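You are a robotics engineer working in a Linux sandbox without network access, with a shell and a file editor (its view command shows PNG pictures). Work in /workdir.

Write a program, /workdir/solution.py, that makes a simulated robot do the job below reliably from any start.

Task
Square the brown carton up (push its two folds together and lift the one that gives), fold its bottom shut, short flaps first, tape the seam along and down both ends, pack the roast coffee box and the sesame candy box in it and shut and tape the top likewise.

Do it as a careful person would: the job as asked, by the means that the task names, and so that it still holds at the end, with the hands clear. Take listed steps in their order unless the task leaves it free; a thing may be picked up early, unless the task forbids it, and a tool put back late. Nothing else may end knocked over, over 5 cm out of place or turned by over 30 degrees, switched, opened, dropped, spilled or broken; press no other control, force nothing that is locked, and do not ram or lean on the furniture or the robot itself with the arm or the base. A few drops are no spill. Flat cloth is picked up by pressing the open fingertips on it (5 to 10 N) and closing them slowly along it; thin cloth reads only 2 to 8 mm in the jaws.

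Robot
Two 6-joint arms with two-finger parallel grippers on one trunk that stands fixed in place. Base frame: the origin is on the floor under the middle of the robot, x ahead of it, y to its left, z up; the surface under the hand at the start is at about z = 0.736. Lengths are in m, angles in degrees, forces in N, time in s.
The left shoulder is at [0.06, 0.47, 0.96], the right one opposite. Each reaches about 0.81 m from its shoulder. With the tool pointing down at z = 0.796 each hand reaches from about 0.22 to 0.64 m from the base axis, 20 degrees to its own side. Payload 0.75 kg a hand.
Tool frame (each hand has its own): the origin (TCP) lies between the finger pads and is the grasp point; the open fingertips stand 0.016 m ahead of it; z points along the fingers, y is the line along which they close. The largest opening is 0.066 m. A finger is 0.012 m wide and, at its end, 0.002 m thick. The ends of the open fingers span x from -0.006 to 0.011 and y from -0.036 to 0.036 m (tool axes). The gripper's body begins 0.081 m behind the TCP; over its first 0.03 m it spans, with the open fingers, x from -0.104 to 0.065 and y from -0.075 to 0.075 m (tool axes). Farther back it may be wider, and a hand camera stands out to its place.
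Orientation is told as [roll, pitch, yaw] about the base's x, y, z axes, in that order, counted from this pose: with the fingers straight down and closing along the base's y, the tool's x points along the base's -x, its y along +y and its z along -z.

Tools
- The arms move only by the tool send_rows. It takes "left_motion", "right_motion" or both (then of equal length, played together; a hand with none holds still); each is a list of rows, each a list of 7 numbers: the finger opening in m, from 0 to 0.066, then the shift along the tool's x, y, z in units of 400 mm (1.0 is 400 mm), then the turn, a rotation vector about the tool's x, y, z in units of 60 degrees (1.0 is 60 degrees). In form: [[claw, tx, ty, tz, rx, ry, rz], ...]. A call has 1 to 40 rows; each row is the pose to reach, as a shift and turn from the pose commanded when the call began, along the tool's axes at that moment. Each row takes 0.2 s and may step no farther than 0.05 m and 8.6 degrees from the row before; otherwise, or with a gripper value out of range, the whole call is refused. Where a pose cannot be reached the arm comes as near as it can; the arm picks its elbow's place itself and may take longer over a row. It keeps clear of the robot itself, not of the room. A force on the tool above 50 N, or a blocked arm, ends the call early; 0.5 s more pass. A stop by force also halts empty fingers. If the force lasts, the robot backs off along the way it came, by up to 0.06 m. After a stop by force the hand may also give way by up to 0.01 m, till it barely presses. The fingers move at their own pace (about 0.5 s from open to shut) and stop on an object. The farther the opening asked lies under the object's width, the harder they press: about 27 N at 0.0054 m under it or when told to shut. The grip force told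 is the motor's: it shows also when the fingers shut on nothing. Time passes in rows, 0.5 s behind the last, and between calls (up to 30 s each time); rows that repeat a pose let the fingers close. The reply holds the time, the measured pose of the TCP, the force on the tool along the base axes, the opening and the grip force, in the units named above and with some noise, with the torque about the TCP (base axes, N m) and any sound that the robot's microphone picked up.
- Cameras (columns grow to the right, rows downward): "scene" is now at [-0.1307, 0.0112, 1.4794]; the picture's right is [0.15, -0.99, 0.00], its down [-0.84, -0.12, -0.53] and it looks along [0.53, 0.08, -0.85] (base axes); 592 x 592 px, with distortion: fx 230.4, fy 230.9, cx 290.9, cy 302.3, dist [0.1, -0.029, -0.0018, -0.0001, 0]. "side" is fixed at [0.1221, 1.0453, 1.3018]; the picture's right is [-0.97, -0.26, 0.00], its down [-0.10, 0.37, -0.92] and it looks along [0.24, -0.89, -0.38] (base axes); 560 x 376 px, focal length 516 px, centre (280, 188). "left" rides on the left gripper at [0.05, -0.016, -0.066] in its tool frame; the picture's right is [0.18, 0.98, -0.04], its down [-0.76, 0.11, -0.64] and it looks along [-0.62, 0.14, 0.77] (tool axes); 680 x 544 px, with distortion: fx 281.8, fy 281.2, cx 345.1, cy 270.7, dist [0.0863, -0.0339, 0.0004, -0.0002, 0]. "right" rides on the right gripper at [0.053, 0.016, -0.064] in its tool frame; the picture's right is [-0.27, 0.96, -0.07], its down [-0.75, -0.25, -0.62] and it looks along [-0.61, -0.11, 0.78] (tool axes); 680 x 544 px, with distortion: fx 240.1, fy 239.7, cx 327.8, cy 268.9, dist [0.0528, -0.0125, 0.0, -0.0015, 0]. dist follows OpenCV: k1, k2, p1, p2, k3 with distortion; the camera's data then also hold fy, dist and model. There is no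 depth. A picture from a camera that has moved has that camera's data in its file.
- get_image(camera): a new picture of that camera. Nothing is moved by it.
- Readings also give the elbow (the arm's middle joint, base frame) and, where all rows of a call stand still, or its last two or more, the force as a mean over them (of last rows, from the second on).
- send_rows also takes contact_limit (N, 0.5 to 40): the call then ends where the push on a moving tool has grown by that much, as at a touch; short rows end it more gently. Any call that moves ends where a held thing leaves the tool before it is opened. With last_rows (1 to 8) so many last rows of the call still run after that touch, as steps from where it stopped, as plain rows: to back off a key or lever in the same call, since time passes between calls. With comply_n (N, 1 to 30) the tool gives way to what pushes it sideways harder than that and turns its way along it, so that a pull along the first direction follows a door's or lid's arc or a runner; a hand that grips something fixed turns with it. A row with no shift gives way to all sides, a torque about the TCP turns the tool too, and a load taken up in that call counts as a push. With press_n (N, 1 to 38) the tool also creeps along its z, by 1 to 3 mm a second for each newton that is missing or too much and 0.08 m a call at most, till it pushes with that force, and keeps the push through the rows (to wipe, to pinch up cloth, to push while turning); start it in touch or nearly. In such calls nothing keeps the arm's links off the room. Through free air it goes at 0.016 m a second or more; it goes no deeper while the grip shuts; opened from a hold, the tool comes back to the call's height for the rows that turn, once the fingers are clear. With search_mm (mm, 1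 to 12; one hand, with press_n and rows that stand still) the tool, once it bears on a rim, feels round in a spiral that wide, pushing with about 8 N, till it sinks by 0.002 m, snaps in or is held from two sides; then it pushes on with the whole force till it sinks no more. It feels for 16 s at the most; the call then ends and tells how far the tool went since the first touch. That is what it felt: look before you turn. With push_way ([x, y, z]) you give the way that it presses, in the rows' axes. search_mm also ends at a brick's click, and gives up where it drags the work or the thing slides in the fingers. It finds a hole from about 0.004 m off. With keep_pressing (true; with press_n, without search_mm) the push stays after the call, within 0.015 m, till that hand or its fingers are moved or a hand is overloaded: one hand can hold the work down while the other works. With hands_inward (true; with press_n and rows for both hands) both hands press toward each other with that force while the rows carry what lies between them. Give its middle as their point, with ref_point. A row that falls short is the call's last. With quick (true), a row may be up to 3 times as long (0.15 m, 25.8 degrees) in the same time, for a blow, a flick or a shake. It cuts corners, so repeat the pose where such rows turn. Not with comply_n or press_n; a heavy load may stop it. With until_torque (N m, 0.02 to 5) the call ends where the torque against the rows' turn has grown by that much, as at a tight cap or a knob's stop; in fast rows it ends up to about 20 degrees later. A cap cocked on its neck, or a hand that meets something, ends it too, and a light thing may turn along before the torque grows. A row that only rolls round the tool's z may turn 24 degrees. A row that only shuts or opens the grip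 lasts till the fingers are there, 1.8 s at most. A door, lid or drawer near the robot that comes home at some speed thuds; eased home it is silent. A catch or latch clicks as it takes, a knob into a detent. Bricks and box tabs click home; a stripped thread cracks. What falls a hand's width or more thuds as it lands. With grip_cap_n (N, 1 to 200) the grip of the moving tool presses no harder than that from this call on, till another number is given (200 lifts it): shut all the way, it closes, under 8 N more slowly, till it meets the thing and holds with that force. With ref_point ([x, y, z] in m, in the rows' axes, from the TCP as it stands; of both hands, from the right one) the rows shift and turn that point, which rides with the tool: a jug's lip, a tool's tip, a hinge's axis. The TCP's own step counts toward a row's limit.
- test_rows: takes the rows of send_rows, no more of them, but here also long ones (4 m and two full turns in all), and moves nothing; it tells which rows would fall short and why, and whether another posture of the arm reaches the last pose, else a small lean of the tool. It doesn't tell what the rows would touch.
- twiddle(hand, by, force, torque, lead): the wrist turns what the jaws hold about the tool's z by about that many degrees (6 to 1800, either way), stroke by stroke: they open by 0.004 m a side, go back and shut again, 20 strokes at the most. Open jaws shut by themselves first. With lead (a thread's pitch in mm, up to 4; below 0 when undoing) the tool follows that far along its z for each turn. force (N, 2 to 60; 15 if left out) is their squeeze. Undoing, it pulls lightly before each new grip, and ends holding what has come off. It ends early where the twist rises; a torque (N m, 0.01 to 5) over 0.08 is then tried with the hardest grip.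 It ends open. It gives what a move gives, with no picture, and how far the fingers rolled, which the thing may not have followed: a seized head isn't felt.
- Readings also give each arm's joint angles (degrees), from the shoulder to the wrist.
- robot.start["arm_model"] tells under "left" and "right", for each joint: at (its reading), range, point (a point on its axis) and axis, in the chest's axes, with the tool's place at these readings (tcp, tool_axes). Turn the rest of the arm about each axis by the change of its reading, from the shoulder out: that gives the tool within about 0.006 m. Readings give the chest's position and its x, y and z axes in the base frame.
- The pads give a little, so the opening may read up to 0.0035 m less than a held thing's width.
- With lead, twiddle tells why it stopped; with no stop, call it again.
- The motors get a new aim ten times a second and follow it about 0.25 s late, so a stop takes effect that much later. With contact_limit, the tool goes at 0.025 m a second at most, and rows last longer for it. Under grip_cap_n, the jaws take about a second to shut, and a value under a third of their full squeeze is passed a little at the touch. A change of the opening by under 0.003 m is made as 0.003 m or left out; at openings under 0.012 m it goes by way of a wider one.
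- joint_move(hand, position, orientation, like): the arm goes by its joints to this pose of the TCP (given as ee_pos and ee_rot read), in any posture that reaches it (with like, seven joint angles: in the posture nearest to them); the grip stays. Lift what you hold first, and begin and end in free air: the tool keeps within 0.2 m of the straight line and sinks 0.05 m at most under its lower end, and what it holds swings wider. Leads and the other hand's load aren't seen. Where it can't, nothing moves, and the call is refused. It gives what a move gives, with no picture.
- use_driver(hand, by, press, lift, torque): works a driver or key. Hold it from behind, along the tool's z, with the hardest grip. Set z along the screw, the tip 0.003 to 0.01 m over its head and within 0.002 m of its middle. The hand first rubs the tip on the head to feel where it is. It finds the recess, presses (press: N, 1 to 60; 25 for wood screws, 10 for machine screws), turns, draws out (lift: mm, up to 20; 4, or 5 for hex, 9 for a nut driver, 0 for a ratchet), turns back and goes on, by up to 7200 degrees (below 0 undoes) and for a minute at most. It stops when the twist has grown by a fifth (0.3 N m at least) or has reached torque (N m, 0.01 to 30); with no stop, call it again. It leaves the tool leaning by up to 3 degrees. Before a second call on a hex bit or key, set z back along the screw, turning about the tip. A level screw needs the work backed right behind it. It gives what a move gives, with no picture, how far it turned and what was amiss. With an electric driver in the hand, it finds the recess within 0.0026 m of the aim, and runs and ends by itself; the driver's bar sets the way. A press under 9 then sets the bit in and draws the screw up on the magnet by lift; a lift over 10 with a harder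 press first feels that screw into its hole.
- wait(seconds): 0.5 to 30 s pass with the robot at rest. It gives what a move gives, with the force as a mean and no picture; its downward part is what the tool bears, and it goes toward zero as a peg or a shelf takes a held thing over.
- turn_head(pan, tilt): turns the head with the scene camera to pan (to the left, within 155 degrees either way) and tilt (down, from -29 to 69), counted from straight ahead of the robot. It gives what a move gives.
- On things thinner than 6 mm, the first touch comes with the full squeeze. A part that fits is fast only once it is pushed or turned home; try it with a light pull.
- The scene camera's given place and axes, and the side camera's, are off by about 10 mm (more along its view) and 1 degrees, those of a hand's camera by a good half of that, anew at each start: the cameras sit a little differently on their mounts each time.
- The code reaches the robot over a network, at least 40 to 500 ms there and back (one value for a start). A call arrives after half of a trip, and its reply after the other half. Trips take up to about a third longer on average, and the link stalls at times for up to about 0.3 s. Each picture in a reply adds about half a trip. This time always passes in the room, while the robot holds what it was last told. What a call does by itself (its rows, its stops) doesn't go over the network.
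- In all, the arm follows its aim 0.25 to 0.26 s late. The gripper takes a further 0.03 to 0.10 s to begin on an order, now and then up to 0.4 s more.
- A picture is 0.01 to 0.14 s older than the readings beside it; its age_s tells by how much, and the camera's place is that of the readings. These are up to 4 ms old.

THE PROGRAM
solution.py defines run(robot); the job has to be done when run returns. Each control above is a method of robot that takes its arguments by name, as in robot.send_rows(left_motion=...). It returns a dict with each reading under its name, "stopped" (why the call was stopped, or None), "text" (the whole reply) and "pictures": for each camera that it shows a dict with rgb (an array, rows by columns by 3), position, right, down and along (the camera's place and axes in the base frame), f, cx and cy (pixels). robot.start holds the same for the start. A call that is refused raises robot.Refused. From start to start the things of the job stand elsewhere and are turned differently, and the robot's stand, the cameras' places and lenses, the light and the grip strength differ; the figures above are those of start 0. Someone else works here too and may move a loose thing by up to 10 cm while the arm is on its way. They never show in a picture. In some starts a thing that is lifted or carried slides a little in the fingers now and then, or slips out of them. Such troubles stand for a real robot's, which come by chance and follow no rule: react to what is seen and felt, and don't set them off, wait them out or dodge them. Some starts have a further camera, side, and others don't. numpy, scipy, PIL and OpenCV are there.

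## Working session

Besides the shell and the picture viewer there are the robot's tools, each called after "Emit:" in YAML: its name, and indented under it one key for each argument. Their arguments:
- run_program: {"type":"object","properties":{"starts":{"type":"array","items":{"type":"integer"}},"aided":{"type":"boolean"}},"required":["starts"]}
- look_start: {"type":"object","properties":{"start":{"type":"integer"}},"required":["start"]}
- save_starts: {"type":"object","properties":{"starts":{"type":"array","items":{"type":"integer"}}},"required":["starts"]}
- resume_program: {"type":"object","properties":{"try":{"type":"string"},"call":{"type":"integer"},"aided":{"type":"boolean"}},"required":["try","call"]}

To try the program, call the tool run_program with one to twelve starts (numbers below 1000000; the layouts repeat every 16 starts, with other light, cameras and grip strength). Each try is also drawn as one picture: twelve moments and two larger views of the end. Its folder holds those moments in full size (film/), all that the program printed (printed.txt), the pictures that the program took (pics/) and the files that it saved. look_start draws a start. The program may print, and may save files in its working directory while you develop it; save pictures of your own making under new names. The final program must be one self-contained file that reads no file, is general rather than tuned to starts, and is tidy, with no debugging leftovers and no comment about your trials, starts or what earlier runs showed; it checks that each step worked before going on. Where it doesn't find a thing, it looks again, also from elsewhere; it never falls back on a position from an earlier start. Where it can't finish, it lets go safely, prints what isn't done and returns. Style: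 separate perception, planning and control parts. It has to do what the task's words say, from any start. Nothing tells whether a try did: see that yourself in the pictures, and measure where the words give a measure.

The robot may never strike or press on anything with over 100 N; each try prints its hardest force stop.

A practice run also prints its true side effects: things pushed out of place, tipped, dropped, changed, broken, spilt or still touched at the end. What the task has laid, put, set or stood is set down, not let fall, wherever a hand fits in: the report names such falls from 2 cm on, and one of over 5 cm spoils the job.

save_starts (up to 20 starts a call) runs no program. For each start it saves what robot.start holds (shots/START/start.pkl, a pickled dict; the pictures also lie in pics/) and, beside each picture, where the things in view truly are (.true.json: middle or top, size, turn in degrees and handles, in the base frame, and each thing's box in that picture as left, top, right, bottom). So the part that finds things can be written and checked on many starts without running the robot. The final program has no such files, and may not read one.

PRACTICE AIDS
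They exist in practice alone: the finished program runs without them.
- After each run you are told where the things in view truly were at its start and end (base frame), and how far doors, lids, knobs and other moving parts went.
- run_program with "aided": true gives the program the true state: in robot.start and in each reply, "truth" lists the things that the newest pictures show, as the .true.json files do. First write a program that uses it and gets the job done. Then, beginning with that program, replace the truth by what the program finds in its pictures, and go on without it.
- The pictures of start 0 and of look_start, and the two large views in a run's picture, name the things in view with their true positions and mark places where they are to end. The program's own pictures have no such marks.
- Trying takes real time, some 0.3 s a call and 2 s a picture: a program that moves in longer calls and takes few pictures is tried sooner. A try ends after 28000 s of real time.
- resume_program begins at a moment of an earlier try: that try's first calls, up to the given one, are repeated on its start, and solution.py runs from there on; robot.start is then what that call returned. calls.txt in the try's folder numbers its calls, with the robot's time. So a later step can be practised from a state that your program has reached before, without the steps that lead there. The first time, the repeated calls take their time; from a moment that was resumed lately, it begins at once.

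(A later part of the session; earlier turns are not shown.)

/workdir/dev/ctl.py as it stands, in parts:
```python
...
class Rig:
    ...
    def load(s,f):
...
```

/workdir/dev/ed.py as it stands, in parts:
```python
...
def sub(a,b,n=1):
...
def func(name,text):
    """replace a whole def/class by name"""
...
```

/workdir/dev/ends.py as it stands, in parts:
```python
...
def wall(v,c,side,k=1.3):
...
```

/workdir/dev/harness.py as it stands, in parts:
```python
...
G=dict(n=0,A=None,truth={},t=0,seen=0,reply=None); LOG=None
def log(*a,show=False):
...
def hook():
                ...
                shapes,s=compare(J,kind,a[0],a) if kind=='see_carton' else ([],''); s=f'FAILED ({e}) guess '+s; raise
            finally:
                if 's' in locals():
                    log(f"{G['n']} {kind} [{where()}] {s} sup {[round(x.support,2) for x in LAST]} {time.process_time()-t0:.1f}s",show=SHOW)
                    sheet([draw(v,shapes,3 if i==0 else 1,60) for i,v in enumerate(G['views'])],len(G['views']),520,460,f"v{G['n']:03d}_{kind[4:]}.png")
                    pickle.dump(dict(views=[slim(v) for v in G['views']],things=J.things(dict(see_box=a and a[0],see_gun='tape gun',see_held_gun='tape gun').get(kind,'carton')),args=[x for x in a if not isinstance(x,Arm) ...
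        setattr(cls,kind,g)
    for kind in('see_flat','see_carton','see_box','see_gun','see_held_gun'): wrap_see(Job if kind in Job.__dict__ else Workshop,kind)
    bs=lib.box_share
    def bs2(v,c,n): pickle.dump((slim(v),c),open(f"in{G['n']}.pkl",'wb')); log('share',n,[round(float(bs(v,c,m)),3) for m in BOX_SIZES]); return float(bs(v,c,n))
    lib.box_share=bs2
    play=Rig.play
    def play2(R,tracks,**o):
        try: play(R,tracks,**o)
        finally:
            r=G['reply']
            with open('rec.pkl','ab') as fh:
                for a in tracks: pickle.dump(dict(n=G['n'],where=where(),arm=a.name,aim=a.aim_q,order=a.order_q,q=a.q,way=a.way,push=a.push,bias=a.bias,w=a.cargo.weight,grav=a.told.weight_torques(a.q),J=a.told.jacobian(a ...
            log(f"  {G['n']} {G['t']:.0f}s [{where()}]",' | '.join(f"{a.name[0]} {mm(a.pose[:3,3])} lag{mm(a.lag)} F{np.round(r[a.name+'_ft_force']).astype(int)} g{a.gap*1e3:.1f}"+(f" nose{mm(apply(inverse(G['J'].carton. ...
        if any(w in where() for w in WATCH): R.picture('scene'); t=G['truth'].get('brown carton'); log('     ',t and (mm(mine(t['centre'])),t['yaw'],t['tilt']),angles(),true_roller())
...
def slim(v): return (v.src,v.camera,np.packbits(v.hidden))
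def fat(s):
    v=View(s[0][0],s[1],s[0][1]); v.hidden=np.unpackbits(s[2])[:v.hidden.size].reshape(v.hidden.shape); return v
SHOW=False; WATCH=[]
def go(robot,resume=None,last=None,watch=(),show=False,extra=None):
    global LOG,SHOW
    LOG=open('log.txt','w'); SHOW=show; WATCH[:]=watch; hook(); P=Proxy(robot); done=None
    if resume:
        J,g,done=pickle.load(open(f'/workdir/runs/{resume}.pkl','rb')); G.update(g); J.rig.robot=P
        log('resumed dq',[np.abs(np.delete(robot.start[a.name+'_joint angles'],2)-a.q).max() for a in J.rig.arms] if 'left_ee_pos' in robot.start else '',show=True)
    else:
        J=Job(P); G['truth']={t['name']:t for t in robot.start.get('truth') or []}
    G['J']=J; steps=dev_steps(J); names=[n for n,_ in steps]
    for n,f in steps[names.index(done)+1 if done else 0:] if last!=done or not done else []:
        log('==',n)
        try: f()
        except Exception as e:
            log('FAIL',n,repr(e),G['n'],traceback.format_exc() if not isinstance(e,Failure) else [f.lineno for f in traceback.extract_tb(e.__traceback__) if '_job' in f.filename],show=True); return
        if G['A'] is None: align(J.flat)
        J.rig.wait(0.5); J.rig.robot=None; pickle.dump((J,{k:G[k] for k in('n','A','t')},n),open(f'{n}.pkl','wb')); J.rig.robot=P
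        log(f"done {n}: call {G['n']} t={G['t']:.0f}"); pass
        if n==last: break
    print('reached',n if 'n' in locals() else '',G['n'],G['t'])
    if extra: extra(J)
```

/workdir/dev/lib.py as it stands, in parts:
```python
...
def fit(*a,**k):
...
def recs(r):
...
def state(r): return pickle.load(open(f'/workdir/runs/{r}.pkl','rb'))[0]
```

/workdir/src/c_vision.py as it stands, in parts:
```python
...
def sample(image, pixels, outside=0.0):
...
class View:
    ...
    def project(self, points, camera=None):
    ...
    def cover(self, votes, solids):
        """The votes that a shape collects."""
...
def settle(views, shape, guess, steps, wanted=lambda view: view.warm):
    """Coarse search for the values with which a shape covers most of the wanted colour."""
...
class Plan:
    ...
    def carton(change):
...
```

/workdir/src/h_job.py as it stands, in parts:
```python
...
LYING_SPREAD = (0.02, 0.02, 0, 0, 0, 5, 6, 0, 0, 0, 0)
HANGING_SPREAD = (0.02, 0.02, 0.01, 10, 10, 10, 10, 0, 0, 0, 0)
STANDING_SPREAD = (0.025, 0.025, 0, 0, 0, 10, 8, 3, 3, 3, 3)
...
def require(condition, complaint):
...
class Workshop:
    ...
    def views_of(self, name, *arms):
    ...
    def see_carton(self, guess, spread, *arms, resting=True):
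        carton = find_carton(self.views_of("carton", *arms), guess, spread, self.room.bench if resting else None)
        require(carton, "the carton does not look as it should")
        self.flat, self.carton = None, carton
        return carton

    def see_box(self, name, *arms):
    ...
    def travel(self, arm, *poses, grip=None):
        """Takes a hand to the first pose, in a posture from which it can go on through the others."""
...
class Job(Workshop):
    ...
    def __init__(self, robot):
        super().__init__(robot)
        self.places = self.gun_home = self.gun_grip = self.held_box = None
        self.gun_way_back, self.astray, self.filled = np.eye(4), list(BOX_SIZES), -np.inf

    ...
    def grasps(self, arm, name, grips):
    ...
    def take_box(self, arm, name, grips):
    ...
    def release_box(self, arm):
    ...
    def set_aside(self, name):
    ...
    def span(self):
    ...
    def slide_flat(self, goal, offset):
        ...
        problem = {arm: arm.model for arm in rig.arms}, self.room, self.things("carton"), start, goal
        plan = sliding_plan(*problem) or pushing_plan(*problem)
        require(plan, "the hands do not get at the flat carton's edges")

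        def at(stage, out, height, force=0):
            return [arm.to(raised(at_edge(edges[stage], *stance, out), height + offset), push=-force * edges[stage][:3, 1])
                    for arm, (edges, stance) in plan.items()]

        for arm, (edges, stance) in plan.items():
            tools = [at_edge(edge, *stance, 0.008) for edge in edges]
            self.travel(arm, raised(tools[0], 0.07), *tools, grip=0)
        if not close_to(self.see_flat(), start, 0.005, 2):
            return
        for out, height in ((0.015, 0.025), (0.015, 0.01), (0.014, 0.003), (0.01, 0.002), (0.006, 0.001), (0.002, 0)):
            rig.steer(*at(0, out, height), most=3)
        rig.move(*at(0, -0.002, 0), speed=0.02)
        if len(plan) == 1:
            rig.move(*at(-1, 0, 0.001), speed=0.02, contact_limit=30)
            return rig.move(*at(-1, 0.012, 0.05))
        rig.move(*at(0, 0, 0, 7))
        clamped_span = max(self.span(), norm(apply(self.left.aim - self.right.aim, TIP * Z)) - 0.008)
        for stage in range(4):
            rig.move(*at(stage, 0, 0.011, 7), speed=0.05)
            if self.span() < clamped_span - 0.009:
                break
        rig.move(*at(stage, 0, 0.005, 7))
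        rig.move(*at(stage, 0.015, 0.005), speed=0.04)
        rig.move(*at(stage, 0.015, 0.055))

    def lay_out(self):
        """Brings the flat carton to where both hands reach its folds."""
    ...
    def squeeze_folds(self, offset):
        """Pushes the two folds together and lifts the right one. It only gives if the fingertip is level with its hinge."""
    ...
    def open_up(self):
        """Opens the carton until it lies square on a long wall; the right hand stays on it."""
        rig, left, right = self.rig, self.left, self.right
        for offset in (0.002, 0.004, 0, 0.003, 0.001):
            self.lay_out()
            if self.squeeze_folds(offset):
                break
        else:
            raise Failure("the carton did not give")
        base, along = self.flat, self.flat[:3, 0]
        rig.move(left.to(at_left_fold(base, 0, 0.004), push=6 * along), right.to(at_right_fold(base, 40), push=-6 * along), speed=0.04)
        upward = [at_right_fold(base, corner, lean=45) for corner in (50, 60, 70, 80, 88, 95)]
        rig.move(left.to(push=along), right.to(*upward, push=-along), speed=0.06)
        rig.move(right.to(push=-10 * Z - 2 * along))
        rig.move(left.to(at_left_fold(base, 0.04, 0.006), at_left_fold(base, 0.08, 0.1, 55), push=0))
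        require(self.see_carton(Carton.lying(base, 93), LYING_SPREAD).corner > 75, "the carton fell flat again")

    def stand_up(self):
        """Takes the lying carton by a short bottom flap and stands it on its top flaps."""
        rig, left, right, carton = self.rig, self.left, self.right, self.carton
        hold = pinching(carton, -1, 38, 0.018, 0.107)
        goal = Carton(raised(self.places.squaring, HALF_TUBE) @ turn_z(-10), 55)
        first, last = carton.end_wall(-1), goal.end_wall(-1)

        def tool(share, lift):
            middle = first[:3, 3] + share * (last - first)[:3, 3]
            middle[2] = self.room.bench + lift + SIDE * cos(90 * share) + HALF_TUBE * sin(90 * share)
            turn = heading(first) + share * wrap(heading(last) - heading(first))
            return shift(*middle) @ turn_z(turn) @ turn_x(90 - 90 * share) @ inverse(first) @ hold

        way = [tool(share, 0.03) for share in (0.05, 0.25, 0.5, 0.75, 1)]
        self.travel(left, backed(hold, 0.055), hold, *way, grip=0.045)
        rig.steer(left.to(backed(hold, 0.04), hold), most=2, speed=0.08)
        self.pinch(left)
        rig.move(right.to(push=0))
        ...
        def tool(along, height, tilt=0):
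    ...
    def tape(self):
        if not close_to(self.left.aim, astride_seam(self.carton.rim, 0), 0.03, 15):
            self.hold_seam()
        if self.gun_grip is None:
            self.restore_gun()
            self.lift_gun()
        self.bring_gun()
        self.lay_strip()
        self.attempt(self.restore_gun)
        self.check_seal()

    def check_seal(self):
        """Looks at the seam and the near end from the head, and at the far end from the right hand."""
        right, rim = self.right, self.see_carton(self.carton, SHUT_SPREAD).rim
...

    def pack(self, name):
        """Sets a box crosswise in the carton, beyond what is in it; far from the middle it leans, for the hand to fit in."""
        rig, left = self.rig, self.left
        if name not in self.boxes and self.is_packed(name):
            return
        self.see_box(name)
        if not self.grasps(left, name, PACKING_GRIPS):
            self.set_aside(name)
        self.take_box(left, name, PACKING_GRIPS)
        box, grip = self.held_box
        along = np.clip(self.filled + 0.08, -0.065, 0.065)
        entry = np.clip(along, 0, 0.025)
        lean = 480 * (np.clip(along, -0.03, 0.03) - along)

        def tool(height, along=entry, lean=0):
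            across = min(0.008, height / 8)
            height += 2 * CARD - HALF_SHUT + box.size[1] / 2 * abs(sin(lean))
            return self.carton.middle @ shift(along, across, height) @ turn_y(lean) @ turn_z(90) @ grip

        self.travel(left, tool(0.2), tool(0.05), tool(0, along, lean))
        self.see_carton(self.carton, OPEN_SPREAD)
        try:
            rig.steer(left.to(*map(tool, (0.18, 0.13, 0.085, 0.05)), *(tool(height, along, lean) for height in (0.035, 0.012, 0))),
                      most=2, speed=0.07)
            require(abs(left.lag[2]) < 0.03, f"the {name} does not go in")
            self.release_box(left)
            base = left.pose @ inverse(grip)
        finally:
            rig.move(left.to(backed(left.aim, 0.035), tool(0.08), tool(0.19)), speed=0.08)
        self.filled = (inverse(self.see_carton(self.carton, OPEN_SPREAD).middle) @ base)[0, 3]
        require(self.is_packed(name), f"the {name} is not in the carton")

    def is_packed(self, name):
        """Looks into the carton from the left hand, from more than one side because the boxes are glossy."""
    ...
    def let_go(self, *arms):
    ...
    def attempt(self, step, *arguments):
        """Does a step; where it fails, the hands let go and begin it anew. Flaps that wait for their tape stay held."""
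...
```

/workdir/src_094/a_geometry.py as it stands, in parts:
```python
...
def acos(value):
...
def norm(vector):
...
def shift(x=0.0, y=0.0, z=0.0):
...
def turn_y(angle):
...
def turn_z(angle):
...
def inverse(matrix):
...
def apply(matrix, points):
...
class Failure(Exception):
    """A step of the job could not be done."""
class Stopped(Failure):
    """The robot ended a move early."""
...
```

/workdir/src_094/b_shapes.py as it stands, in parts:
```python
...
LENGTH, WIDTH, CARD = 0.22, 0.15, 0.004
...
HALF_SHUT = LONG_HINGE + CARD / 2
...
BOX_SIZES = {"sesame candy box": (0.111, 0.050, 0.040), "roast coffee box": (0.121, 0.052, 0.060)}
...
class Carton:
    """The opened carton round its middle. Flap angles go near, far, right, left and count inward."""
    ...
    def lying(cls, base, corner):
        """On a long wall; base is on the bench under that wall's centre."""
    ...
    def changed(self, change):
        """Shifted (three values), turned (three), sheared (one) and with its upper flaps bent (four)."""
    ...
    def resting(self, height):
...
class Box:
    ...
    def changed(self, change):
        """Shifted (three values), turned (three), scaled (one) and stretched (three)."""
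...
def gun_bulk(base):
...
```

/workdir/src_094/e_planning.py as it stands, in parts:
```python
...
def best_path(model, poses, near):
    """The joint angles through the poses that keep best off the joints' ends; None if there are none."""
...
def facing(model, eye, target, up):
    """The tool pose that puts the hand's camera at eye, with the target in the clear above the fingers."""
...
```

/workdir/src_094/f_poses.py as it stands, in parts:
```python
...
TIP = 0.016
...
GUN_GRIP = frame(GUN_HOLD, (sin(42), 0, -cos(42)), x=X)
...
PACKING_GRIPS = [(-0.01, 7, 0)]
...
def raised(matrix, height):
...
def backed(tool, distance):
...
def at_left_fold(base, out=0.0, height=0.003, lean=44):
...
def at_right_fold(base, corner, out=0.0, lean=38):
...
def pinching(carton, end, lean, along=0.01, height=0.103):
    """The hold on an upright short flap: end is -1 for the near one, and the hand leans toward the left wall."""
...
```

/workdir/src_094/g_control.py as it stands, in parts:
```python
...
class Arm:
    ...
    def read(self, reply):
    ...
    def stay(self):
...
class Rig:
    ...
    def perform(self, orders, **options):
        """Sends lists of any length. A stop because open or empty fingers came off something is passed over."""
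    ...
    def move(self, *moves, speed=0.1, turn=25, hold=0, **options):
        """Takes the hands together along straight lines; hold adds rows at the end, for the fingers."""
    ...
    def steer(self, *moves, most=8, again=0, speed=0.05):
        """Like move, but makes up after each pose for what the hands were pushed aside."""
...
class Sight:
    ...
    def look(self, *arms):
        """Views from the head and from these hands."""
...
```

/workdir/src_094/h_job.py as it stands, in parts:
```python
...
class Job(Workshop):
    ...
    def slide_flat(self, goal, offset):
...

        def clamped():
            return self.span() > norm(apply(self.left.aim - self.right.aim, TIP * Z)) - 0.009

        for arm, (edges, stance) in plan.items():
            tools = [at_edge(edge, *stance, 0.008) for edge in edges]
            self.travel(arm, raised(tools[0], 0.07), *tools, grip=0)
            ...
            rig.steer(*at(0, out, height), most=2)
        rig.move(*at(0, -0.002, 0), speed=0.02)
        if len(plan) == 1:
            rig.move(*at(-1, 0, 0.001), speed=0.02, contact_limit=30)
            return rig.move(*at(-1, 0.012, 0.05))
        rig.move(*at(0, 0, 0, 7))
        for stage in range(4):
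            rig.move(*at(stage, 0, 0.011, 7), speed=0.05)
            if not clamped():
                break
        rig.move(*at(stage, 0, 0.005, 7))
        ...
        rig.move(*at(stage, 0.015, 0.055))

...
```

```bash
cd /workdir/dev && python3 - <<'E'
from ed import *
sub('''        clamped_span = max(self.span(), norm(apply(self.left.aim - self.right.aim, TIP * Z)) - 0.008)
''','')
sub("            if self.span() < clamped_span - 0.009:\n","            if not clamped():\n")
sub('''        for arm, (edges, stance) in plan.items():
            tools = [at_edge''','''        def clamped():
            return self.span() > norm(apply(self.left.aim - self.right.aim, TIP * Z)) - 0.016

        for arm, (edges, stance) in plan.items():
            tools = [at_edge''')
E
cat > gunswing.py <<'E'
from harness import *
for r in sys.argv[1:]:
    J=state(r+'/fold'); R=[x for x in recs(r) if x['arm']=='right']
    for key in ('bring_gun','return_gun'):
        i=next(i for i,x in enumerate(R) if x['where'].startswith('swing') and key in x['where'])
        a=R[i-1]['aim']; 
        if key=='return_gun': b=best_path(J.right.model,[raised(J.gun@GUN_GRIP,h) for h in (.05,0)],a); b=b[0] if b else R[i]['aim']
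        else: b=R[i]['aim']
        print(r,key,a.round(),b.round())
        s=''
        for q in np.linspace(a,b,9):
            g=J.right.model.tool(q)@inverse(GUN_GRIP); low=np.vstack(gun_bulk(g))[:,2].min()-J.room.bench
            s+=f' ({g[0,3]:.2f},{g[1,3]:.2f} h{low*100:.0f} t{acos(g[2,2]):.0f})'
        print('  ',s)
E
python3 gunswing.py 092_start49 092_start53 094_start59 094_start61; sed -n '/^class Places/,/^def edge_stance/p' ../src/f_poses.py
```

```text
092_start49 bring_gun [  1.  12. 141. 149.  15.  21.] [ 15.   7.  79.  35.  65. -55.]
    (0.49,-0.40 h6 t0) (0.53,-0.35 h9 t19) (0.55,-0.30 h13 t37) (0.56,-0.26 h16 t56) (0.55,-0.23 h17 t72) (0.54,-0.21 h18 t85) (0.53,-0.20 h17 t92) (0.52,-0.21 h16 t92) (0.53,-0.23 h18 t86)
092_start49 return_gun [ 98.  12.  84. -60.  66.  29.] [  1.  14. 142. 154.  18.  16.]
    (0.20,0.03 h20 t88) (0.22,-0.01 h7 t71) (0.21,-0.05 h2 t58) (0.21,-0.07 h1 t49) (0.24,-0.06 h5 t42) (0.32,-0.08 h8 t35) (0.41,-0.14 h9 t26) (0.48,-0.26 h7 t14) (0.48,-0.41 h5 t0)
092_start53 bring_gun [  13.    5.  152. -136.   22.  -23.] [ 15.   5.  81.  35.  65. -55.]
    (0.43,-0.44 h6 t0) (0.49,-0.47 h8 t11) (0.52,-0.50 h12 t20) (0.52,-0.52 h14 t27) (0.52,-0.51 h11 t34) (0.52,-0.47 h8 t42) (0.53,-0.40 h7 t53) (0.53,-0.32 h10 t68) (0.52,-0.24 h18 t86)
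092_start53 return_gun [ 97.   8.  86. -57.  64.  30.] [  11.    6.  157. -154.   25.  -11.]
    (0.20,0.02 h20 t90) (0.30,-0.01 h21 t87) (0.39,-0.06 h23 t80) (0.45,-0.11 h24 t71) (0.49,-0.17 h22 t59) (0.51,-0.24 h16 t45) (0.51,-0.31 h11 t30) (0.48,-0.38 h7 t15) (0.41,-0.43 h5 t0)
094_start59 bring_gun [   4.   17.  136. -124.   20.  -34.] [ 15.   1.  89.  33.  59. -55.]
    (0.51,-0.52 h6 t0) (0.54,-0.54 h9 t10) (0.55,-0.56 h12 t18) (0.54,-0.56 h12 t26) (0.54,-0.53 h10 t35) (0.53,-0.49 h8 t44) (0.53,-0.42 h8 t56) (0.53,-0.34 h11 t70) (0.51,-0.26 h18 t86)
094_start59 return_gun [100.   7.  89. -59.  68.  35.] [   4.   19.  136. -128.   22.  -29.]
    (0.20,-0.01 h19 t87) (0.30,-0.03 h20 t84) (0.39,-0.07 h21 t77) (0.47,-0.13 h21 t67) (0.53,-0.20 h21 t56) (0.56,-0.28 h17 t42) (0.57,-0.36 h12 t28) (0.55,-0.45 h8 t14) (0.51,-0.52 h5 t0)
094_start61 bring_gun [-19.  15. 134.  78.  40.  50.] [ 14.   7.  79.  34.  70. -56.]
    (0.45,-0.43 h6 t0) (0.48,-0.40 h7 t16) (0.49,-0.37 h8 t31) (0.50,-0.35 h9 t46) (0.51,-0.32 h9 t60) (0.52,-0.30 h10 t71) (0.52,-0.28 h11 t80) (0.53,-0.25 h14 t85) (0.52,-0.23 h18 t86)
094_start61 return_gun [ 99.  14.  78. -58.  79.  27.] [-19.  17. 133.  80.  40.  47.]
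    (0.19,0.02 h20 t85) (0.26,-0.03 h10 t72) (0.30,-0.09 h3 t60) (0.31,-0.15 h0 t49) (0.32,-0.19 h-1 t38) (0.35,-0.22 h0 t28) (0.39,-0.26 h3 t19) (0.43,-0.33 h4 t9) (0.46,-0.43 h5 t0)
class Places:
    """Where the carton is worked on: within easy reach of both hands, well on the bench and clear of the gun."""

    def __init__(self, room, right_model, gun):
        def grazing(base):
            spheres = low_spheres(right_model, at_right_fold(base, 2, 0.015))
            return max(0, (spheres[:, 3] + 0.015 - cuboid_distances(spheres[:, :3], gun_bulk(gun))).max())

        x = 0.385 if Plan.at(room.inside, (0.385, -0.04))[0] > 0.09 else 0.398
        self.opening = min((placed((x + 0.017, y, room.bench, -100)) for y in (0.04, 0.055, 0.07, 0.085)), key=grazing)
        self.squaring, self.sealing, self.turned, self.packing = (
            placed((x, y, room.bench, WORK_HEADING)) for y in (-0.02, -0.06, -0.01, 0.06))
        self.turning = placed((x + 0.016, -0.015, room.bench, -14))


def gun_places(model, base, grip, margin):
    """Poses close to that of the lying gun at which a grip keeps clear of the deck and of the joints' ends; the closest come first."""
    for turn in (0, 5, -5, 10, -10, 16, -16, 24, -24):
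        place = base @ about_hold(turn_z(turn))
        lack = DECK_EDGE + 0.018 - apply(place, GUN_HOLD - 0.177 * X)[0]
        place = shift(lack + 0.015 if lack > 0 else 0) @ place
        path = best_path(model, [raised(place @ grip, 0.1), place @ grip], PARKED)
        if path and min(map(model.margin, path)) > margin:
            yield place


def gun_stroke(model, clearances, start, goal):
    """How a hand slides the lying gun by its handle, all or part of its way: (grip, the gun's pose after it), or None."""
    for share, grip in product((1, 0.6, 0.3), GUN_SLIDING_GRIPS):
        first, last = start @ grip, blend(start @ grip, goal @ grip, share)
        path = best_path(model, [raised(first, 0.1), first, last, raised(last, 0.08)], PARKED)
        if path and all(model.margin(q) > 4 and q[2] > 22 and elbow_room(model, q) > 0 and
                        clearances(arm_spheres(model.links(q), OPEN)[FINGER_SPHERES:]).min() > 0 for q in path):
            return grip, last @ inverse(grip)
    return None


def on_gun(model, base, height):
    """Shut fingertips over the lying gun's hub, the hand leaning toward its shoulder."""
    hub = apply(base, ROLL + (-0.02, 0, TAPE_WIDTH / 2))
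    return leaning(placed((*hub, atan2(*(model.shoulder - hub)[1::-1]))), (0, 0, height + 0.005), 36, 0, x=X)


def edge_stance(model, room, things, edges):
```

```bash
cd /workdir/dev && python3 - <<'E'
from ed import *
func('box_share','''
def find_packed(view, carton, name):
    """How far along the carton its inside is yellower, for the candy, or redder, for the coffee, than card; or None."""
    along, across = np.mgrid[-0.105:0.105:0.002, -0.06:0.06:0.002]
    height = np.full(along.shape, 2 * CARD - HALF_SHUT + BOX_SIZES[name][2])
    pixels = view.project(apply(carton.middle, np.dstack([along, across, height])))
    shown = sample(view.hidden, pixels, outside=1.0) < 0.5
    if shown.sum() < 500:
        return None
    excess = sample(cv2.GaussianBlur(view.rgb, (0, 0), 0.8) @ np.array([1, -2, 1]), pixels)[shown]
    excess -= np.median(excess)
    coloured = excess < -0.13 if "candy" in name else excess > 0.15
    return np.mean(np.percentile(along[shown][coloured], (20, 80))) if coloured.mean() > 0.012 else None
''')
E
cat > _a.py <<'E'
from harness import *
import glob
for d in sorted(glob.glob('/workdir/runs/09[24]*')):
    F=sorted(glob.glob(d+'/in*.pkl'))
    if not F: continue
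    J=state(d[14:]+'/coffee'); o=''
    for f in F:
        s,c=pickle.load(open(f,'rb')); v=fat(s)
        o+=' | '+' '.join('-' if x is None else '%d'%(x*1e3) for x in [find_packed(v,c,n) for n in BOX_SIZES])
    print(d[14:],'%d'%(J.filled*1e3),o)
E
python3 _a.py
```

```text
092_start44 -71  | - -65 | 3 -79
092_start50 -69  | - -67 | 3 -65
092_start51 -68  | - -66 | 13 -79
092_start53 -67  | - -55 | - -55 | 20 -61
092_start54 -73  | - -67 | 19 -68
092_start55 -68  | - -63 | 17 -66
092_start56 -67  | - -55 | 24 -54
092_start58 -73  | - -71 | 17 -72
094_start48 -67  | - -53 | 19 -66
094_start58 -68  | - - | - -63 | 23 -71
094_start59 -68  | - -63 | 5 -77
094_start60 -64  | - -73 | 5 -67
094_start61 -68  | - -53 | 19 -64
094_start62 -66  | - -63 | 21 -62
094_start63 -68  | - - | - -74 | 4 -73
094_start67 -79  | - -66 | 1 -39 | 1 -60
094_start72 -68  | - -62 | 20 -60
094_start73 -69  | - -72 | 14 -72
```

```bash
cd /workdir/dev && python3 - <<'E'
from ed import *
func('pack','''
    def pack(self, name):
        """Sets a box crosswise in the carton, beside what is in it; far from the middle it leans, for the hand to fit in."""
        rig, left = self.rig, self.left
        if name not in self.boxes and self.see_packed(name):
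            return
        self.see_box(name)
        if not self.grasps(left, name, PACKING_GRIPS):
            self.set_aside(name)
        self.take_box(left, name, PACKING_GRIPS)
        box, grip = self.held_box
        along = -0.065
        for taken in self.packed.values():
            along = np.copysign(np.clip(0.085 - abs(taken), 0.014, 0.065), -taken)
        entry = np.clip(along, 0, 0.025)
        lean = 480 * (np.clip(along, -0.03, 0.03) - along)

        def tool(height, along=entry, lean=0):
            across = min(0.008, height / 8)
            height += 2 * CARD - HALF_SHUT + box.size[1] / 2 * abs(sin(lean))
            return self.carton.middle @ shift(along, across, height) @ turn_y(lean) @ turn_z(90) @ grip

        self.travel(left, tool(0.2), tool(0.085), tool(0, along, lean))
        self.see_carton(self.carton, OPEN_SPREAD)
        way = [*map(tool, (0.18, 0.13, 0.085)), *(tool(height, along, lean) for height in (0.065, 0.035, 0.012, 0))]
        try:
            rig.steer(left.to(*way), most=2, speed=0.07)
            require(abs(left.lag[2]) < 0.03, f"the {name} does not go in")
            self.release_box(left)
        finally:
            rig.move(left.to(backed(left.aim, 0.035), tool(0.085), tool(0.19)), speed=0.08)
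        require(self.see_packed(name), f"the {name} is not in the carton")
''')
func('is_packed','''
    def see_packed(self, name):
        """Looks for a box in the carton from the left hand, from more than one side because the boxes are glossy."""
        left, middle = self.left, self.see_carton(self.carton, OPEN_SPREAD).middle
        for eye in ((0.05, 0.04, 0.28), (0, 0.11, 0.28), (-0.05, 0.05, 0.28)):
            self.travel(left, facing(left.model, apply(middle, eye), middle[:3, 3], -middle[:3, 1]), grip=OPEN)
            along = find_packed(self.sight.look(left)[1], self.carton, name)
            if along is not None:
                self.packed[name] = along
                return True
        return False
''')
sub("self.gun_way_back, self.astray, self.filled = np.eye(4), list(BOX_SIZES), -np.inf","self.gun_way_back, self.astray, self.packed = np.eye(4), list(BOX_SIZES), {}")
s=open('harness.py').read()
a=s.index("    bs=lib.box_share"); b=s.index("    play=Rig.play")
s=s[:a]+'''    bs=lib.find_packed
    def bs2(v,c,n): pickle.dump((slim(v),c),open(f"in{G['n']}.pkl",'wb')); log('share',n,[bs(v,c,m) for m in BOX_SIZES]); return bs(v,c,n)
    lib.find_packed=bs2
'''+s[b:]
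s=s.replace("G.update(g); J.rig.robot=P","G.update(g); J.rig.robot=P; J.__dict__.setdefault('packed',{})")
open('harness.py','w').write(s)
E
grep -n "box_share\|is_packed\|filled" *.py ../src/*.py | cut -c1-200; sed -n '/^class Carton/,/^@dataclass/p' ../src/b_shapes.py; sed -n '/^def at_left_fold/,/^def leaning/p' ../src/f_poses.py; sed -n 5,20p ../src/b_shapes.py
```

```text
_a.py:10:    print(d[14:],'%d'%(J.filled*1e3),o)
dry2.py:43:    J.survey=J.map_room=lambda *a:None; J.sight.look=lambda *a:[v,v]; lib.TRIES=1; lib.box_share=lambda *a:1; lib.print=lambda *a:None; R.play({a:[(PARKED,OPEN,np.zeros(3))] for a in R.arms
../src/c_vision.py:251:    """A template that wants its inside filled and its rim empty."""
class Carton:
    """The opened carton round its middle. Flap angles go near, far, right, left and count inward."""

    middle: np.ndarray
    corner: float = 90.0
    upper: tuple = (0, 0, 0, 0)
    lower: float = 0.0

    @classmethod
    def lying(cls, base, corner):
        """On a long wall; base is on the bench under that wall's centre."""
        return cls(base @ shift(WIDTH / 2 * cos(corner), 0, CARD + WIDTH / 2 * sin(corner)) @ turn_x(90), corner)

    @property
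    def rim(self):
        return self.middle @ shift(z=LONG_HINGE)

    def end_wall(self, end):
        return self.middle @ shift(end * LENGTH / 2) @ turn_z(self.corner - 90) @ shift(end * CARD / 2)

    def shape(self):
        across = WIDTH / 2 * np.array([cos(self.corner), sin(self.corner), 0])
        walls = ((-LENGTH / 2 * X, self.corner - 90, WIDTH / 2, SHORT_HINGE), (LENGTH / 2 * X, self.corner + 90, WIDTH / 2, SHORT_HINGE),
                 (-across, 90, LENGTH / 2, LONG_HINGE), (across, -90, LENGTH / 2, LONG_HINGE))
        solids = []
        for (centre, inward, half, hinge), upper in zip(walls, self.upper):
            wall = self.middle @ shift(*centre) @ turn_z(inward) @ shift(-CARD / 2)
            solids.append(apply(wall, cuboid((-CARD / 2, -half, -hinge), (CARD / 2, half, hinge))))
            for way, angle in ((1, upper), (-1, self.lower)):
                flap = cuboid((-CARD / 2, 0.002 - half, 0), (CARD / 2, half - 0.002, way * FLAP))
                solids.append(apply(wall @ shift(z=way * hinge) @ turn_y(way * angle), flap))
        return solids

    def changed(self, change):
        """Shifted (three values), turned (three), sheared (one) and with its upper flaps bent (four)."""
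        return Carton(nudged(self.middle, change), self.corner + change[6], tuple(self.upper + change[7:]), self.lower)

    def resting(self, height):
        return replace(self, middle=shift(z=height - np.vstack(self.shape())[:, 2].min()) @ self.middle)


@dataclass
def at_left_fold(base, out=0.0, height=0.003, lean=44):
    return base @ fingertips((-LENGTH / 2 - 0.0016 - out, 0, height), (sin(lean), 0, -cos(lean)), -Y)


def at_right_fold(base, corner, out=0.0, lean=38):
    along, height = LENGTH / 2 + WIDTH * cos(corner) + 0.0016 + out, 0.0028 + (WIDTH + 0.0025) * sin(corner)
    return base @ fingertips((along, 0, height), (-sin(lean), 0, -cos(lean)), -Y)


def pinching(carton, end, lean, along=0.01, height=0.103):
    """The hold on an upright short flap: end is -1 for the near one, and the hand leans toward the left wall."""
    return carton.end_wall(end) @ frame((0, along, height), (0, -sin(lean), -cos(lean)), x=-Y)


def leaning(rim, point, far, left, x=-Y):
# ----------------------------------------------------------------------------

LENGTH, WIDTH, CARD = 0.22, 0.15, 0.004
LONG_HINGE, SHORT_HINGE, FLAP = 0.0505, 0.0465, 0.077
HALF_TUBE = LONG_HINGE + FLAP
HALF_SHUT = LONG_HINGE + CARD / 2
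END = LENGTH / 2 + CARD
SIDE = WIDTH / 2 + CARD

BOX_SIZES = {"sesame candy box": (0.111, 0.050, 0.040), "roast coffee box": (0.121, 0.052, 0.060)}

ROLLER, ROLLER_RADIUS = np.array([0.1405, -0.0515, 0.0315]), 0.0122
ROLL, ROLL_RADIUS, HUB_RADIUS = np.array([0.0355, 0.009, 0.0315]), 0.054, 0.0365
TAPE_WIDTH = 0.048
GUN_HOLD, GUN_MIDDLE, GUN_WEIGHT = np.array([-0.044, -0.017, 0.022]), np.array([0.005, 0, 0.027]), 4.1
```

```bash
cd /workdir/dev && python3 - <<'E'
from ed import *
func('find_carton','''
def fit_carton(views, guess, spread, bench):
    """How well the views bear out an opened carton that is sought close to a guess at first, then farther off; and that carton."""
    def carton(change):
        return guess.changed(change) if bench is None else guess.changed(change).resting(bench)

    def shape(change):
        return carton(change).shape()

    spread = np.array(spread, float)
    start = np.zeros(len(spread))
    results = [fit(views, shape, start, spread)]
    if results[0].support < 0.75:
        results.append(fit(views, shape, settle(views[:1], shape, start, spread), spread))
    if max(result.support for result in results) < 0.65:
        votes, steps = views[0].votes(views[0].warm), np.linspace(-0.12, 0.12, 9)
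        start = max((np.r_[x, y, 0, 0, 0, turn, np.zeros(5)] for x, y, turn in product(steps, steps, range(-60, 61, 20))),
                    key=lambda change: views[0].cover(votes, shape(change)))
        results.append(fit(views, shape, settle(views[:1], shape, start, spread), spread))
    best = max(results, key=lambda result: result.support)
    return best.support * best.good, carton(best.values)


def find_carton(views, guesses, spread, bench=None):
    """The opened carton near one of the guesses, or None; with the bench's height given, it rests on it."""
    support, carton = max((fit_carton(views, guess, spread, bench) for guess in guesses), key=lambda pair: pair[0])
    return carton if support else None
''')
func('see_carton','''
    def see_carton(self, guess, spread, *arms, resting=True, or_else=()):
        carton = find_carton(self.views_of("carton", *arms), (guess, *or_else), spread, self.room.bench if resting else None)
        require(carton, "the carton does not look as it should")
        self.flat, self.carton = None, carton
        return carton
''')
sub('''        rig, left, right, carton = self.rig, self.left, self.right, self.carton
        hold = pinching(carton, -1, 38, 0.018, 0.107)
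        goal = Carton(raised(self.places.squaring, HALF_TUBE) @ turn_z(-10), 55)
''','''        rig, left, right, carton = self.rig, self.left, self.right, self.carton
        goal = Carton(raised(self.places.squaring, HALF_TUBE) @ turn_z(-10), 55)
        if not right.push.any():
            carton = self.see_carton(goal, STANDING_SPREAD, or_else=[Carton.lying(self.places.opening, 45)])
            if carton.middle[2, 2] > 0.9:
                return
        hold = pinching(carton, -1, 38, 0.018, 0.107)
''')
sub('''        self.attempt(self.restore_gun)
        self.check_seal()''','''        try:
            self.attempt(self.restore_gun)
        except Failure:
            self.let_go(self.right)
        self.check_seal()''')
s=open('harness.py').read()
s=s.replace("SHOW=False; WATCH=[]",'''def drop_at(fn,text,share,hand='left',skip=0):
    """test of recoveries: opens the fingers part way through the move made on the source line holding text"""
    src=open('/workdir/src/h_job.py').read().split('\\n'); perform=Rig.perform; left=[skip+1]
    def p2(R,orders,**o):
        hit=any(f.name==fn and text in src[f.lineno-1] for f in traceback.extract_stack() if '_job' in f.filename)
        left[0]-=hit
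        if not hit or left[0]: return perform(R,orders,**o)
        left[0]=-1; a=getattr(R,hand); n=max(1,int(share*len(orders[a]))); perform(R,{x:r[:n] for x,r in orders.items()})
        perform(R,{a:[(a.sent,OPEN)]*8}); log('DROPPED',G['n'],show=True); a.stay(); raise Stopped('dropped for a test')
    Rig.perform=p2
SHOW=False; WATCH=[]''')
open('harness.py','w').write(s)
s=open('dry2.py').read().replace("lib.box_share=lambda *a:1","lib.find_packed=lambda *a:-0.065"); open('dry2.py','w').write(s)
E
cat > mkd.sh <<'E'
#!/bin/bash
cat > /workdir/solution.py <<EOT
import sys; sys.path.insert(0,'/workdir/dev')
from harness import *
$2
def run(robot): go(robot,$1)
EOT
E
chmod +x mkd.sh; cd ..; dev/mkd.sh "resume='094_start67/open',last='square',show=True" "drop_at('stand_up','left.to(*way)',0.35)"
```

```text
(no output)
```

Emit:
resume_program:
  try: "094_start67"
  call: 150
  aided: true

```text
start 67: the program ran to its end; ended at 286 s after 34 calls; force stops 0; side effects: none; picture: runs/097_start67/film.png
truly, at the start (base frame, m): brown carton middle [0.497, 0.006, 0.736], turned -99.0 degrees; roast coffee box middle [0.394, 0.18, 0.766], turned 160.0 degrees; brown carton inside top [0.453, 0.013, 0.813], turned -99.0 degrees; sesame candy box middle [0.571, 0.158, 0.755], turned 174.0 degrees; brown carton back bottom flap middle [0.386, -0.128, 0.745], turned to 0.0 degrees (shut 90.0, open 0.0); brown carton back wall middle [0.473, -0.142, 0.745], turned to 178.0 degrees (shut 90.0, open 0.0); brown carton front bottom flap middle [0.41, 0.02, 0.736], turned to 0.0 degrees (shut 90.0, open 0.0); brown carton left bottom flap middle [0.419, 0.054, 0.742], turned to 0.0 degrees (shut 90.0, open 0.0); brown carton left wall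 middle [0.503, 0.041, 0.742], turned to 2.0 degrees (shut 90.0, open 0.0); brown carton back top flap middle [0.561, -0.156, 0.745], turned to 0.0 degrees (shut 90.0, open 0.0); brown carton front top flap middle [0.585, -0.008, 0.736], turned to 0.0 degrees (shut 90.0, open 0.0); brown carton left top flap middle [0.587, 0.027, 0.742], turned to 0.0 degrees (shut 90.0, open 0.0)
truly, at the end (base frame, m): brown carton middle [0.418, 0.048, 0.736], turned -119.0 degrees; roast coffee box middle [0.499, 0.532, 0.766], turned -171.0 degrees; brown carton inside top [0.379, 0.07, 0.813], turned -119.0 degrees; sesame candy box middle [0.375, 0.4, 0.755], turned 168.0 degrees; red tape gun middle [0.549, -0.414, 0.763], turned -26.0 degrees
truly, parts that move: brown carton back bottom flap turns from 90 (shut) to 0 (open) degrees: 0 at the start, -0.8 to 0 on the way, -0.8 at the end; brown carton back wall turns from 90 (shut) to 0 (open) degrees: 178 at the start, 86 to 178 on the way, 138.5 at the end; brown carton front bottom flap turns from 90 (shut) to 0 (open) degrees: 0 at the start, 0 to 1.2 on the way, 1.2 at the end; brown carton left bottom flap turns from 90 (shut) to 0 (open) degrees: 0 at the start, -1.1 to 1.7 on the way, -1.1 at the end; brown carton left wall turns from 90 (shut) to 0 (open) degrees: 2 at the start, 2 to 94 on the way, 41.5 at the end; brown carton back top flap turns from 90 (shut) to 0 (open) degrees: 0 at the start, 0 to 0.1 on the way, 0.1 at the end; brown carton front top flap turns from 90 (shut) to 0 (open) degrees: 0 at the start, 0 to 1.1 on the way, 1.1 at the end; brown carton left top flap turns from 90 (shut) to 0 (open) degrees: 0 at the start, 0 to 0 on the way, 0 at the end
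resumed dq [np.float64(0.0), np.float64(0.0)]
DROPPED 159
159 Trying again, because dropped for a test
168 see_carton [stand_up:358] [0.399 0.004 0.781] h-118.3 tilt90 c40 [1 0 3 0] err [2 0 0] |  sup [0.02, 0.4, 0.37, 0.98] 1.8s
168 Trying again, because the left arm finds no way
176 see_carton [stand_up:358] [0.399 0.004 0.78 ] h-118.2 tilt90 c40 [1 0 3 0] err [2 0 0] |  sup [0.04, 0.42, 0.4, 1.0] 1.9s
176 Trying again, because the left arm finds no way
184 see_carton [stand_up:358] [0.399 0.003 0.781] h-118.2 tilt90 c40 [1 0 4 0] err [2 0 0] |  sup [0.02, 0.39, 0.36, 0.99] 1.9s
FAIL stand Failure('the left arm finds no way') 184 [843, 371, 133, 124, 20]
```

```bash
cd /workdir/dev && python3 - <<'E'
from ed import *
func('open_up','''
    def lift_fold(self, base, corner):
        """Takes the right fold on from a corner's angle until the carton lies square; the right hand stays on it."""
        rig, left, right, along = self.rig, self.left, self.right, base[:3, 0]
        upward = [at_right_fold(base, angle, lean=45) for angle in (50, 60, 70, 80, 88, 95) if angle > corner]
        rig.move(left.to(push=along), right.to(*upward, push=-along), speed=0.06)
        rig.move(right.to(push=-10 * Z - 2 * along))
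        rig.move(left.to(at_left_fold(base, 0.04, 0.006), at_left_fold(base, 0.08, 0.1, 55), push=0))
        require(self.see_carton(Carton.lying(base, 93), LYING_SPREAD).corner > 75, "the carton sank back")

    def open_up(self):
        """Opens the carton until it lies square on a long wall."""
        if self.carton:
            return self.open_again()
        for offset in (0.002, 0.004, 0, 0.003, 0.001):
            self.lay_out()
            if self.squeeze_folds(offset):
                break
        else:
            raise Failure("the carton did not give")
        base, along = self.flat, self.flat[:3, 0]
        self.rig.move(self.left.to(at_left_fold(base, 0, 0.004), push=6 * along),
                      self.right.to(at_right_fold(base, 40), push=-6 * along), speed=0.04)
        self.carton = Carton.lying(base, 40)
        self.lift_fold(base, 40)

    def open_again(self):
        """Takes up the folds of a carton that was open and has sunk back part way."""
        left, right = self.left, self.right
        corner = self.see_carton(self.carton, SUNKEN_SPREAD).corner
        base = self.carton.middle @ inverse(Carton.lying(np.eye(4), corner).middle)
        under_fold = [backed(at_right_fold(base, corner, out, 45), -0.008) for out in (0.05, 0.015, 0.002)]
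        self.travel(left, at_left_fold(base, 0.02, 0.06), at_left_fold(base), grip=0)
        self.travel(right, *under_fold, at_right_fold(base, 95, lean=45), grip=0)
        self.rig.steer(left.to(at_left_fold(base, 0.02, 0.02), at_left_fold(base, 0.012, 0.006), at_left_fold(base, 0.002, 0.004)),
                       right.to(*under_fold), most=2)
        self.lift_fold(base, corner)
''')
sub('''        rig, left, right, carton = self.rig, self.left, self.right, self.carton
        goal = Carton(raised(self.places.squaring, HALF_TUBE) @ turn_z(-10), 55)
        if not right.push.any():
            carton = self.see_carton(goal, STANDING_SPREAD, or_else=[Carton.lying(self.places.opening, 45)])
            if carton.middle[2, 2] > 0.9:
                return
''','''        rig, left, right = self.rig, self.left, self.right
        goal = Carton(raised(self.places.squaring, HALF_TUBE) @ turn_z(-10), 55)
        if not right.push.any():
            if self.see_carton(goal, STANDING_SPREAD, or_else=[Carton.lying(self.places.opening, 45)]).middle[2, 2] > 0.9:
                return
            self.open_again()
        carton = self.carton
''')
sub("HANGING_SPREAD = ","SUNKEN_SPREAD = (0.03, 0.03, 0, 0, 0, 8, 15, 0, 0, 0, 0)\nHANGING_SPREAD = ")
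E
```

```text
(no output)
```

Emit:
resume_program:
  try: "094_start67"
  call: 150
  aided: true

```text
start 67: the program ran to its end; ended at 399 s after 83 calls; force stops 0; side effects: none; picture: runs/098_start67/film.png
truly, at the start (base frame, m): brown carton middle [0.497, 0.006, 0.736], turned -99.0 degrees; roast coffee box middle [0.394, 0.18, 0.766], turned 160.0 degrees; brown carton inside top [0.453, 0.013, 0.813], turned -99.0 degrees; sesame candy box middle [0.571, 0.158, 0.755], turned 174.0 degrees; brown carton back bottom flap middle [0.386, -0.128, 0.745], turned to 0.0 degrees (shut 90.0, open 0.0); brown carton back wall middle [0.473, -0.142, 0.745], turned to 178.0 degrees (shut 90.0, open 0.0); brown carton front bottom flap middle [0.41, 0.02, 0.736], turned to 0.0 degrees (shut 90.0, open 0.0); brown carton left bottom flap middle [0.419, 0.054, 0.742], turned to 0.0 degrees (shut 90.0, open 0.0); brown carton left wall middle [0.503, 0.041, 0.742], turned to 2.0 degrees (shut 90.0, open 0.0); brown carton back top flap middle [0.561, -0.156, 0.745], turned to 0.0 degrees (shut 90.0, open 0.0); brown carton front top flap middle [0.585, -0.008, 0.736], turned to 0.0 degrees (shut 90.0, open 0.0); brown carton left top flap middle [0.587, 0.027, 0.742], turned to 0.0 degrees (shut 90.0, open 0.0)
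truly, at the end (base frame, m): brown carton middle [0.458, 0.152, 0.736], turned -127.0 degrees; roast coffee box middle [0.499, 0.532, 0.766], turned -171.0 degrees; brown carton inside top [0.422, 0.179, 0.813], turned -127.0 degrees; sesame candy box middle [0.375, 0.4, 0.755], turned 168.0 degrees; brown carton back wall middle [0.38, 0.049, 0.815], turned to 149.8 degrees (shut 90.0, open 0.0); brown carton left bottom flap middle [0.417, 0.241, 0.778], turned to -0.9 degrees (shut 90.0, open 0.0); brown carton back bottom flap middle [0.309, 0.102, 0.815], turned to -0.1 degrees (shut 90.0, open 0.0); brown carton front bottom flap middle [0.386, 0.206, 0.737], turned to 1.0 degrees (shut 90.0, open 0.0); brown carton back top flap middle [0.451, -0.004, 0.815], turned to 0.2 degrees (shut 90.0, open 0.0); brown carton right wall middle [0.352, 0.012, 0.774], turned to 30.2 degrees (shut 90.0, open 0.0); brown carton right bottom flap middle [0.284, 0.063, 0.774], turned to -0.1 degrees (shut 90.0, open 0.0); brown carton right top flap middle [0.42, -0.039, 0.774], turned to -0.1 degrees (shut 90.0, open 0.0); brown carton left wall middle [0.485, 0.189, 0.777], turned to 30.2 degrees (shut 90.0, open 0.0); brown carton front top flap middle [0.529, 0.099, 0.736], turned to 0.8 degrees (shut 90.0, open 0.0); brown carton left top flap middle [0.553, 0.139, 0.777], turned to 0.2 degrees (shut 90.0, open 0.0)
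truly, parts that move: brown carton back bottom flap turns from 90 (shut) to 0 (open) degrees: 0 at the start, -0.9 to 0 on the way, -0.1 at the end; brown carton back wall turns from 90 (shut) to 0 (open) degrees: 178 at the start, 86 to 178 on the way, 149.8 at the end; brown carton front bottom flap turns from 90 (shut) to 0 (open) degrees: 0 at the start, 0 to 1.2 on the way, 1 at the end; brown carton left bottom flap turns from 90 (shut) to 0 (open) degrees: 0 at the start, -1.1 to 1.3 on the way, -0.9 at the end; brown carton left wall turns from 90 (shut) to 0 (open) degrees: 2 at the start, 2 to 94 on the way, 30.2 at the end; brown carton back top flap turns from 90 (shut) to 0 (open) degrees: 0 at the start, 0 to 0.2 on the way, 0.2 at the end; brown carton front top flap turns from 90 (shut) to 0 (open) degrees: 0 at the start, 0 to 1.1 on the way, 0.8 at the end; brown carton left top flap turns from 90 (shut) to 0 (open) degrees: 0 at the start, 0 to 0.2 on the way, 0.2 at the end
resumed dq [np.float64(0.0), np.float64(0.0)]
DROPPED 159
159 Trying again, because dropped for a test
168 see_carton [stand_up:379] [0.395 0.002 0.781] h-115.9 tilt90 c41 [1 1 4 0] err [2 0 0] |  sup [0.03, 0.44, 0.48, 1.0] 1.9s
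170 see_carton [open_again:365<stand_up:381] [0.395 0.002 0.781] h-115.8 tilt90 c40 [1 1 4 0] err [2 0 0] |  sup [1.0] 0.1s
180 see_carton [lift_fold:344<open_again:372<stand_up:381] [0.464 0.093 0.807] h-116.8 tilt90 c89 [0 0 0 0] err [  8 -40 -61][ 30   2 -86][ 24 -10 -12][ 46  32 -36] | bbf=-1 btf=0 bw=104 fbf=1 ftf=1 lbf=-1 ltf=0 lw=76 rbf=-0 rtf=-0 rw=76 sup [0.18, 0.63, 0.61] 1.0s
184 Trying again, because the fingers missed a flap
192 see_carton [stand_up:379] [0.398 0.117 0.78 ] h-112.6 tilt90 c40 [0 2 6 1] err [-1  0  0] |  sup [0.0, 0.42, 0.4, 0.02, 1.0] 2.2s
194 see_carton [open_again:365<stand_up:381] [0.398 0.117 0.78 ] h-112.5 tilt90 c39 [0 2 6 1] err [0 0 0] |  sup [0.99] 0.1s
204 see_carton [lift_fold:344<open_again:372<stand_up:381] [0.349 0.107 0.807] h-114.1 tilt90 c84 [0 0 0 0] err [-27  35  77][-34  24  44][-54 -18  23][-50 -19  21] | bbf=-1 btf=0 bw=136 fbf=1 ftf=1 lbf=-1 ltf=0 lw=44 rbf=-0 rtf=-0 rw=44 sup [0.17, 0.7] 0.4s
209 Trying again, because the fingers missed a flap
217 see_carton [stand_up:379] [0.401 0.124 0.784] h-112.8 tilt90 c44 [ 0  2  6 -2] err [0 0 0] | lbf=-1 sup [0.01, 0.41, 0.4, 0.02, 1.0] 2.1s
219 see_carton [open_again:365<stand_up:381] [0.401 0.124 0.784] h-112.8 tilt90 c44 [ 0  2  6 -2] err [0 0 0] | lbf=-1 sup [0.99] 0.1s
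229 see_carton [lift_fold:344<open_again:372<stand_up:381] [0.391 0.096 0.807] h-115.3 tilt90 c83 [0 0 0 0] err [13 16 77][ 4  6 45][-18 -35  23][ -9 -37  22] | bbf=-1 btf=0 bw=136 fbf=1 ftf=1 lbf=-1 ltf=0 lw=44 rbf=-0 rtf=-0 rw=44 sup [0.17, 0.6, 0.6] 1.1s
FAIL stand Failure('the fingers missed a flap') 233 [865, 395, 415, 21]
```

```bash
cd /workdir; dev/mkd.sh "resume='094_start67/open',last='square',show=True" "drop_at('stand_up','left.to(*way)',0.8); drop_at('square_up','carry((-35, 100',0.8)"
```

```text
(no output)
```

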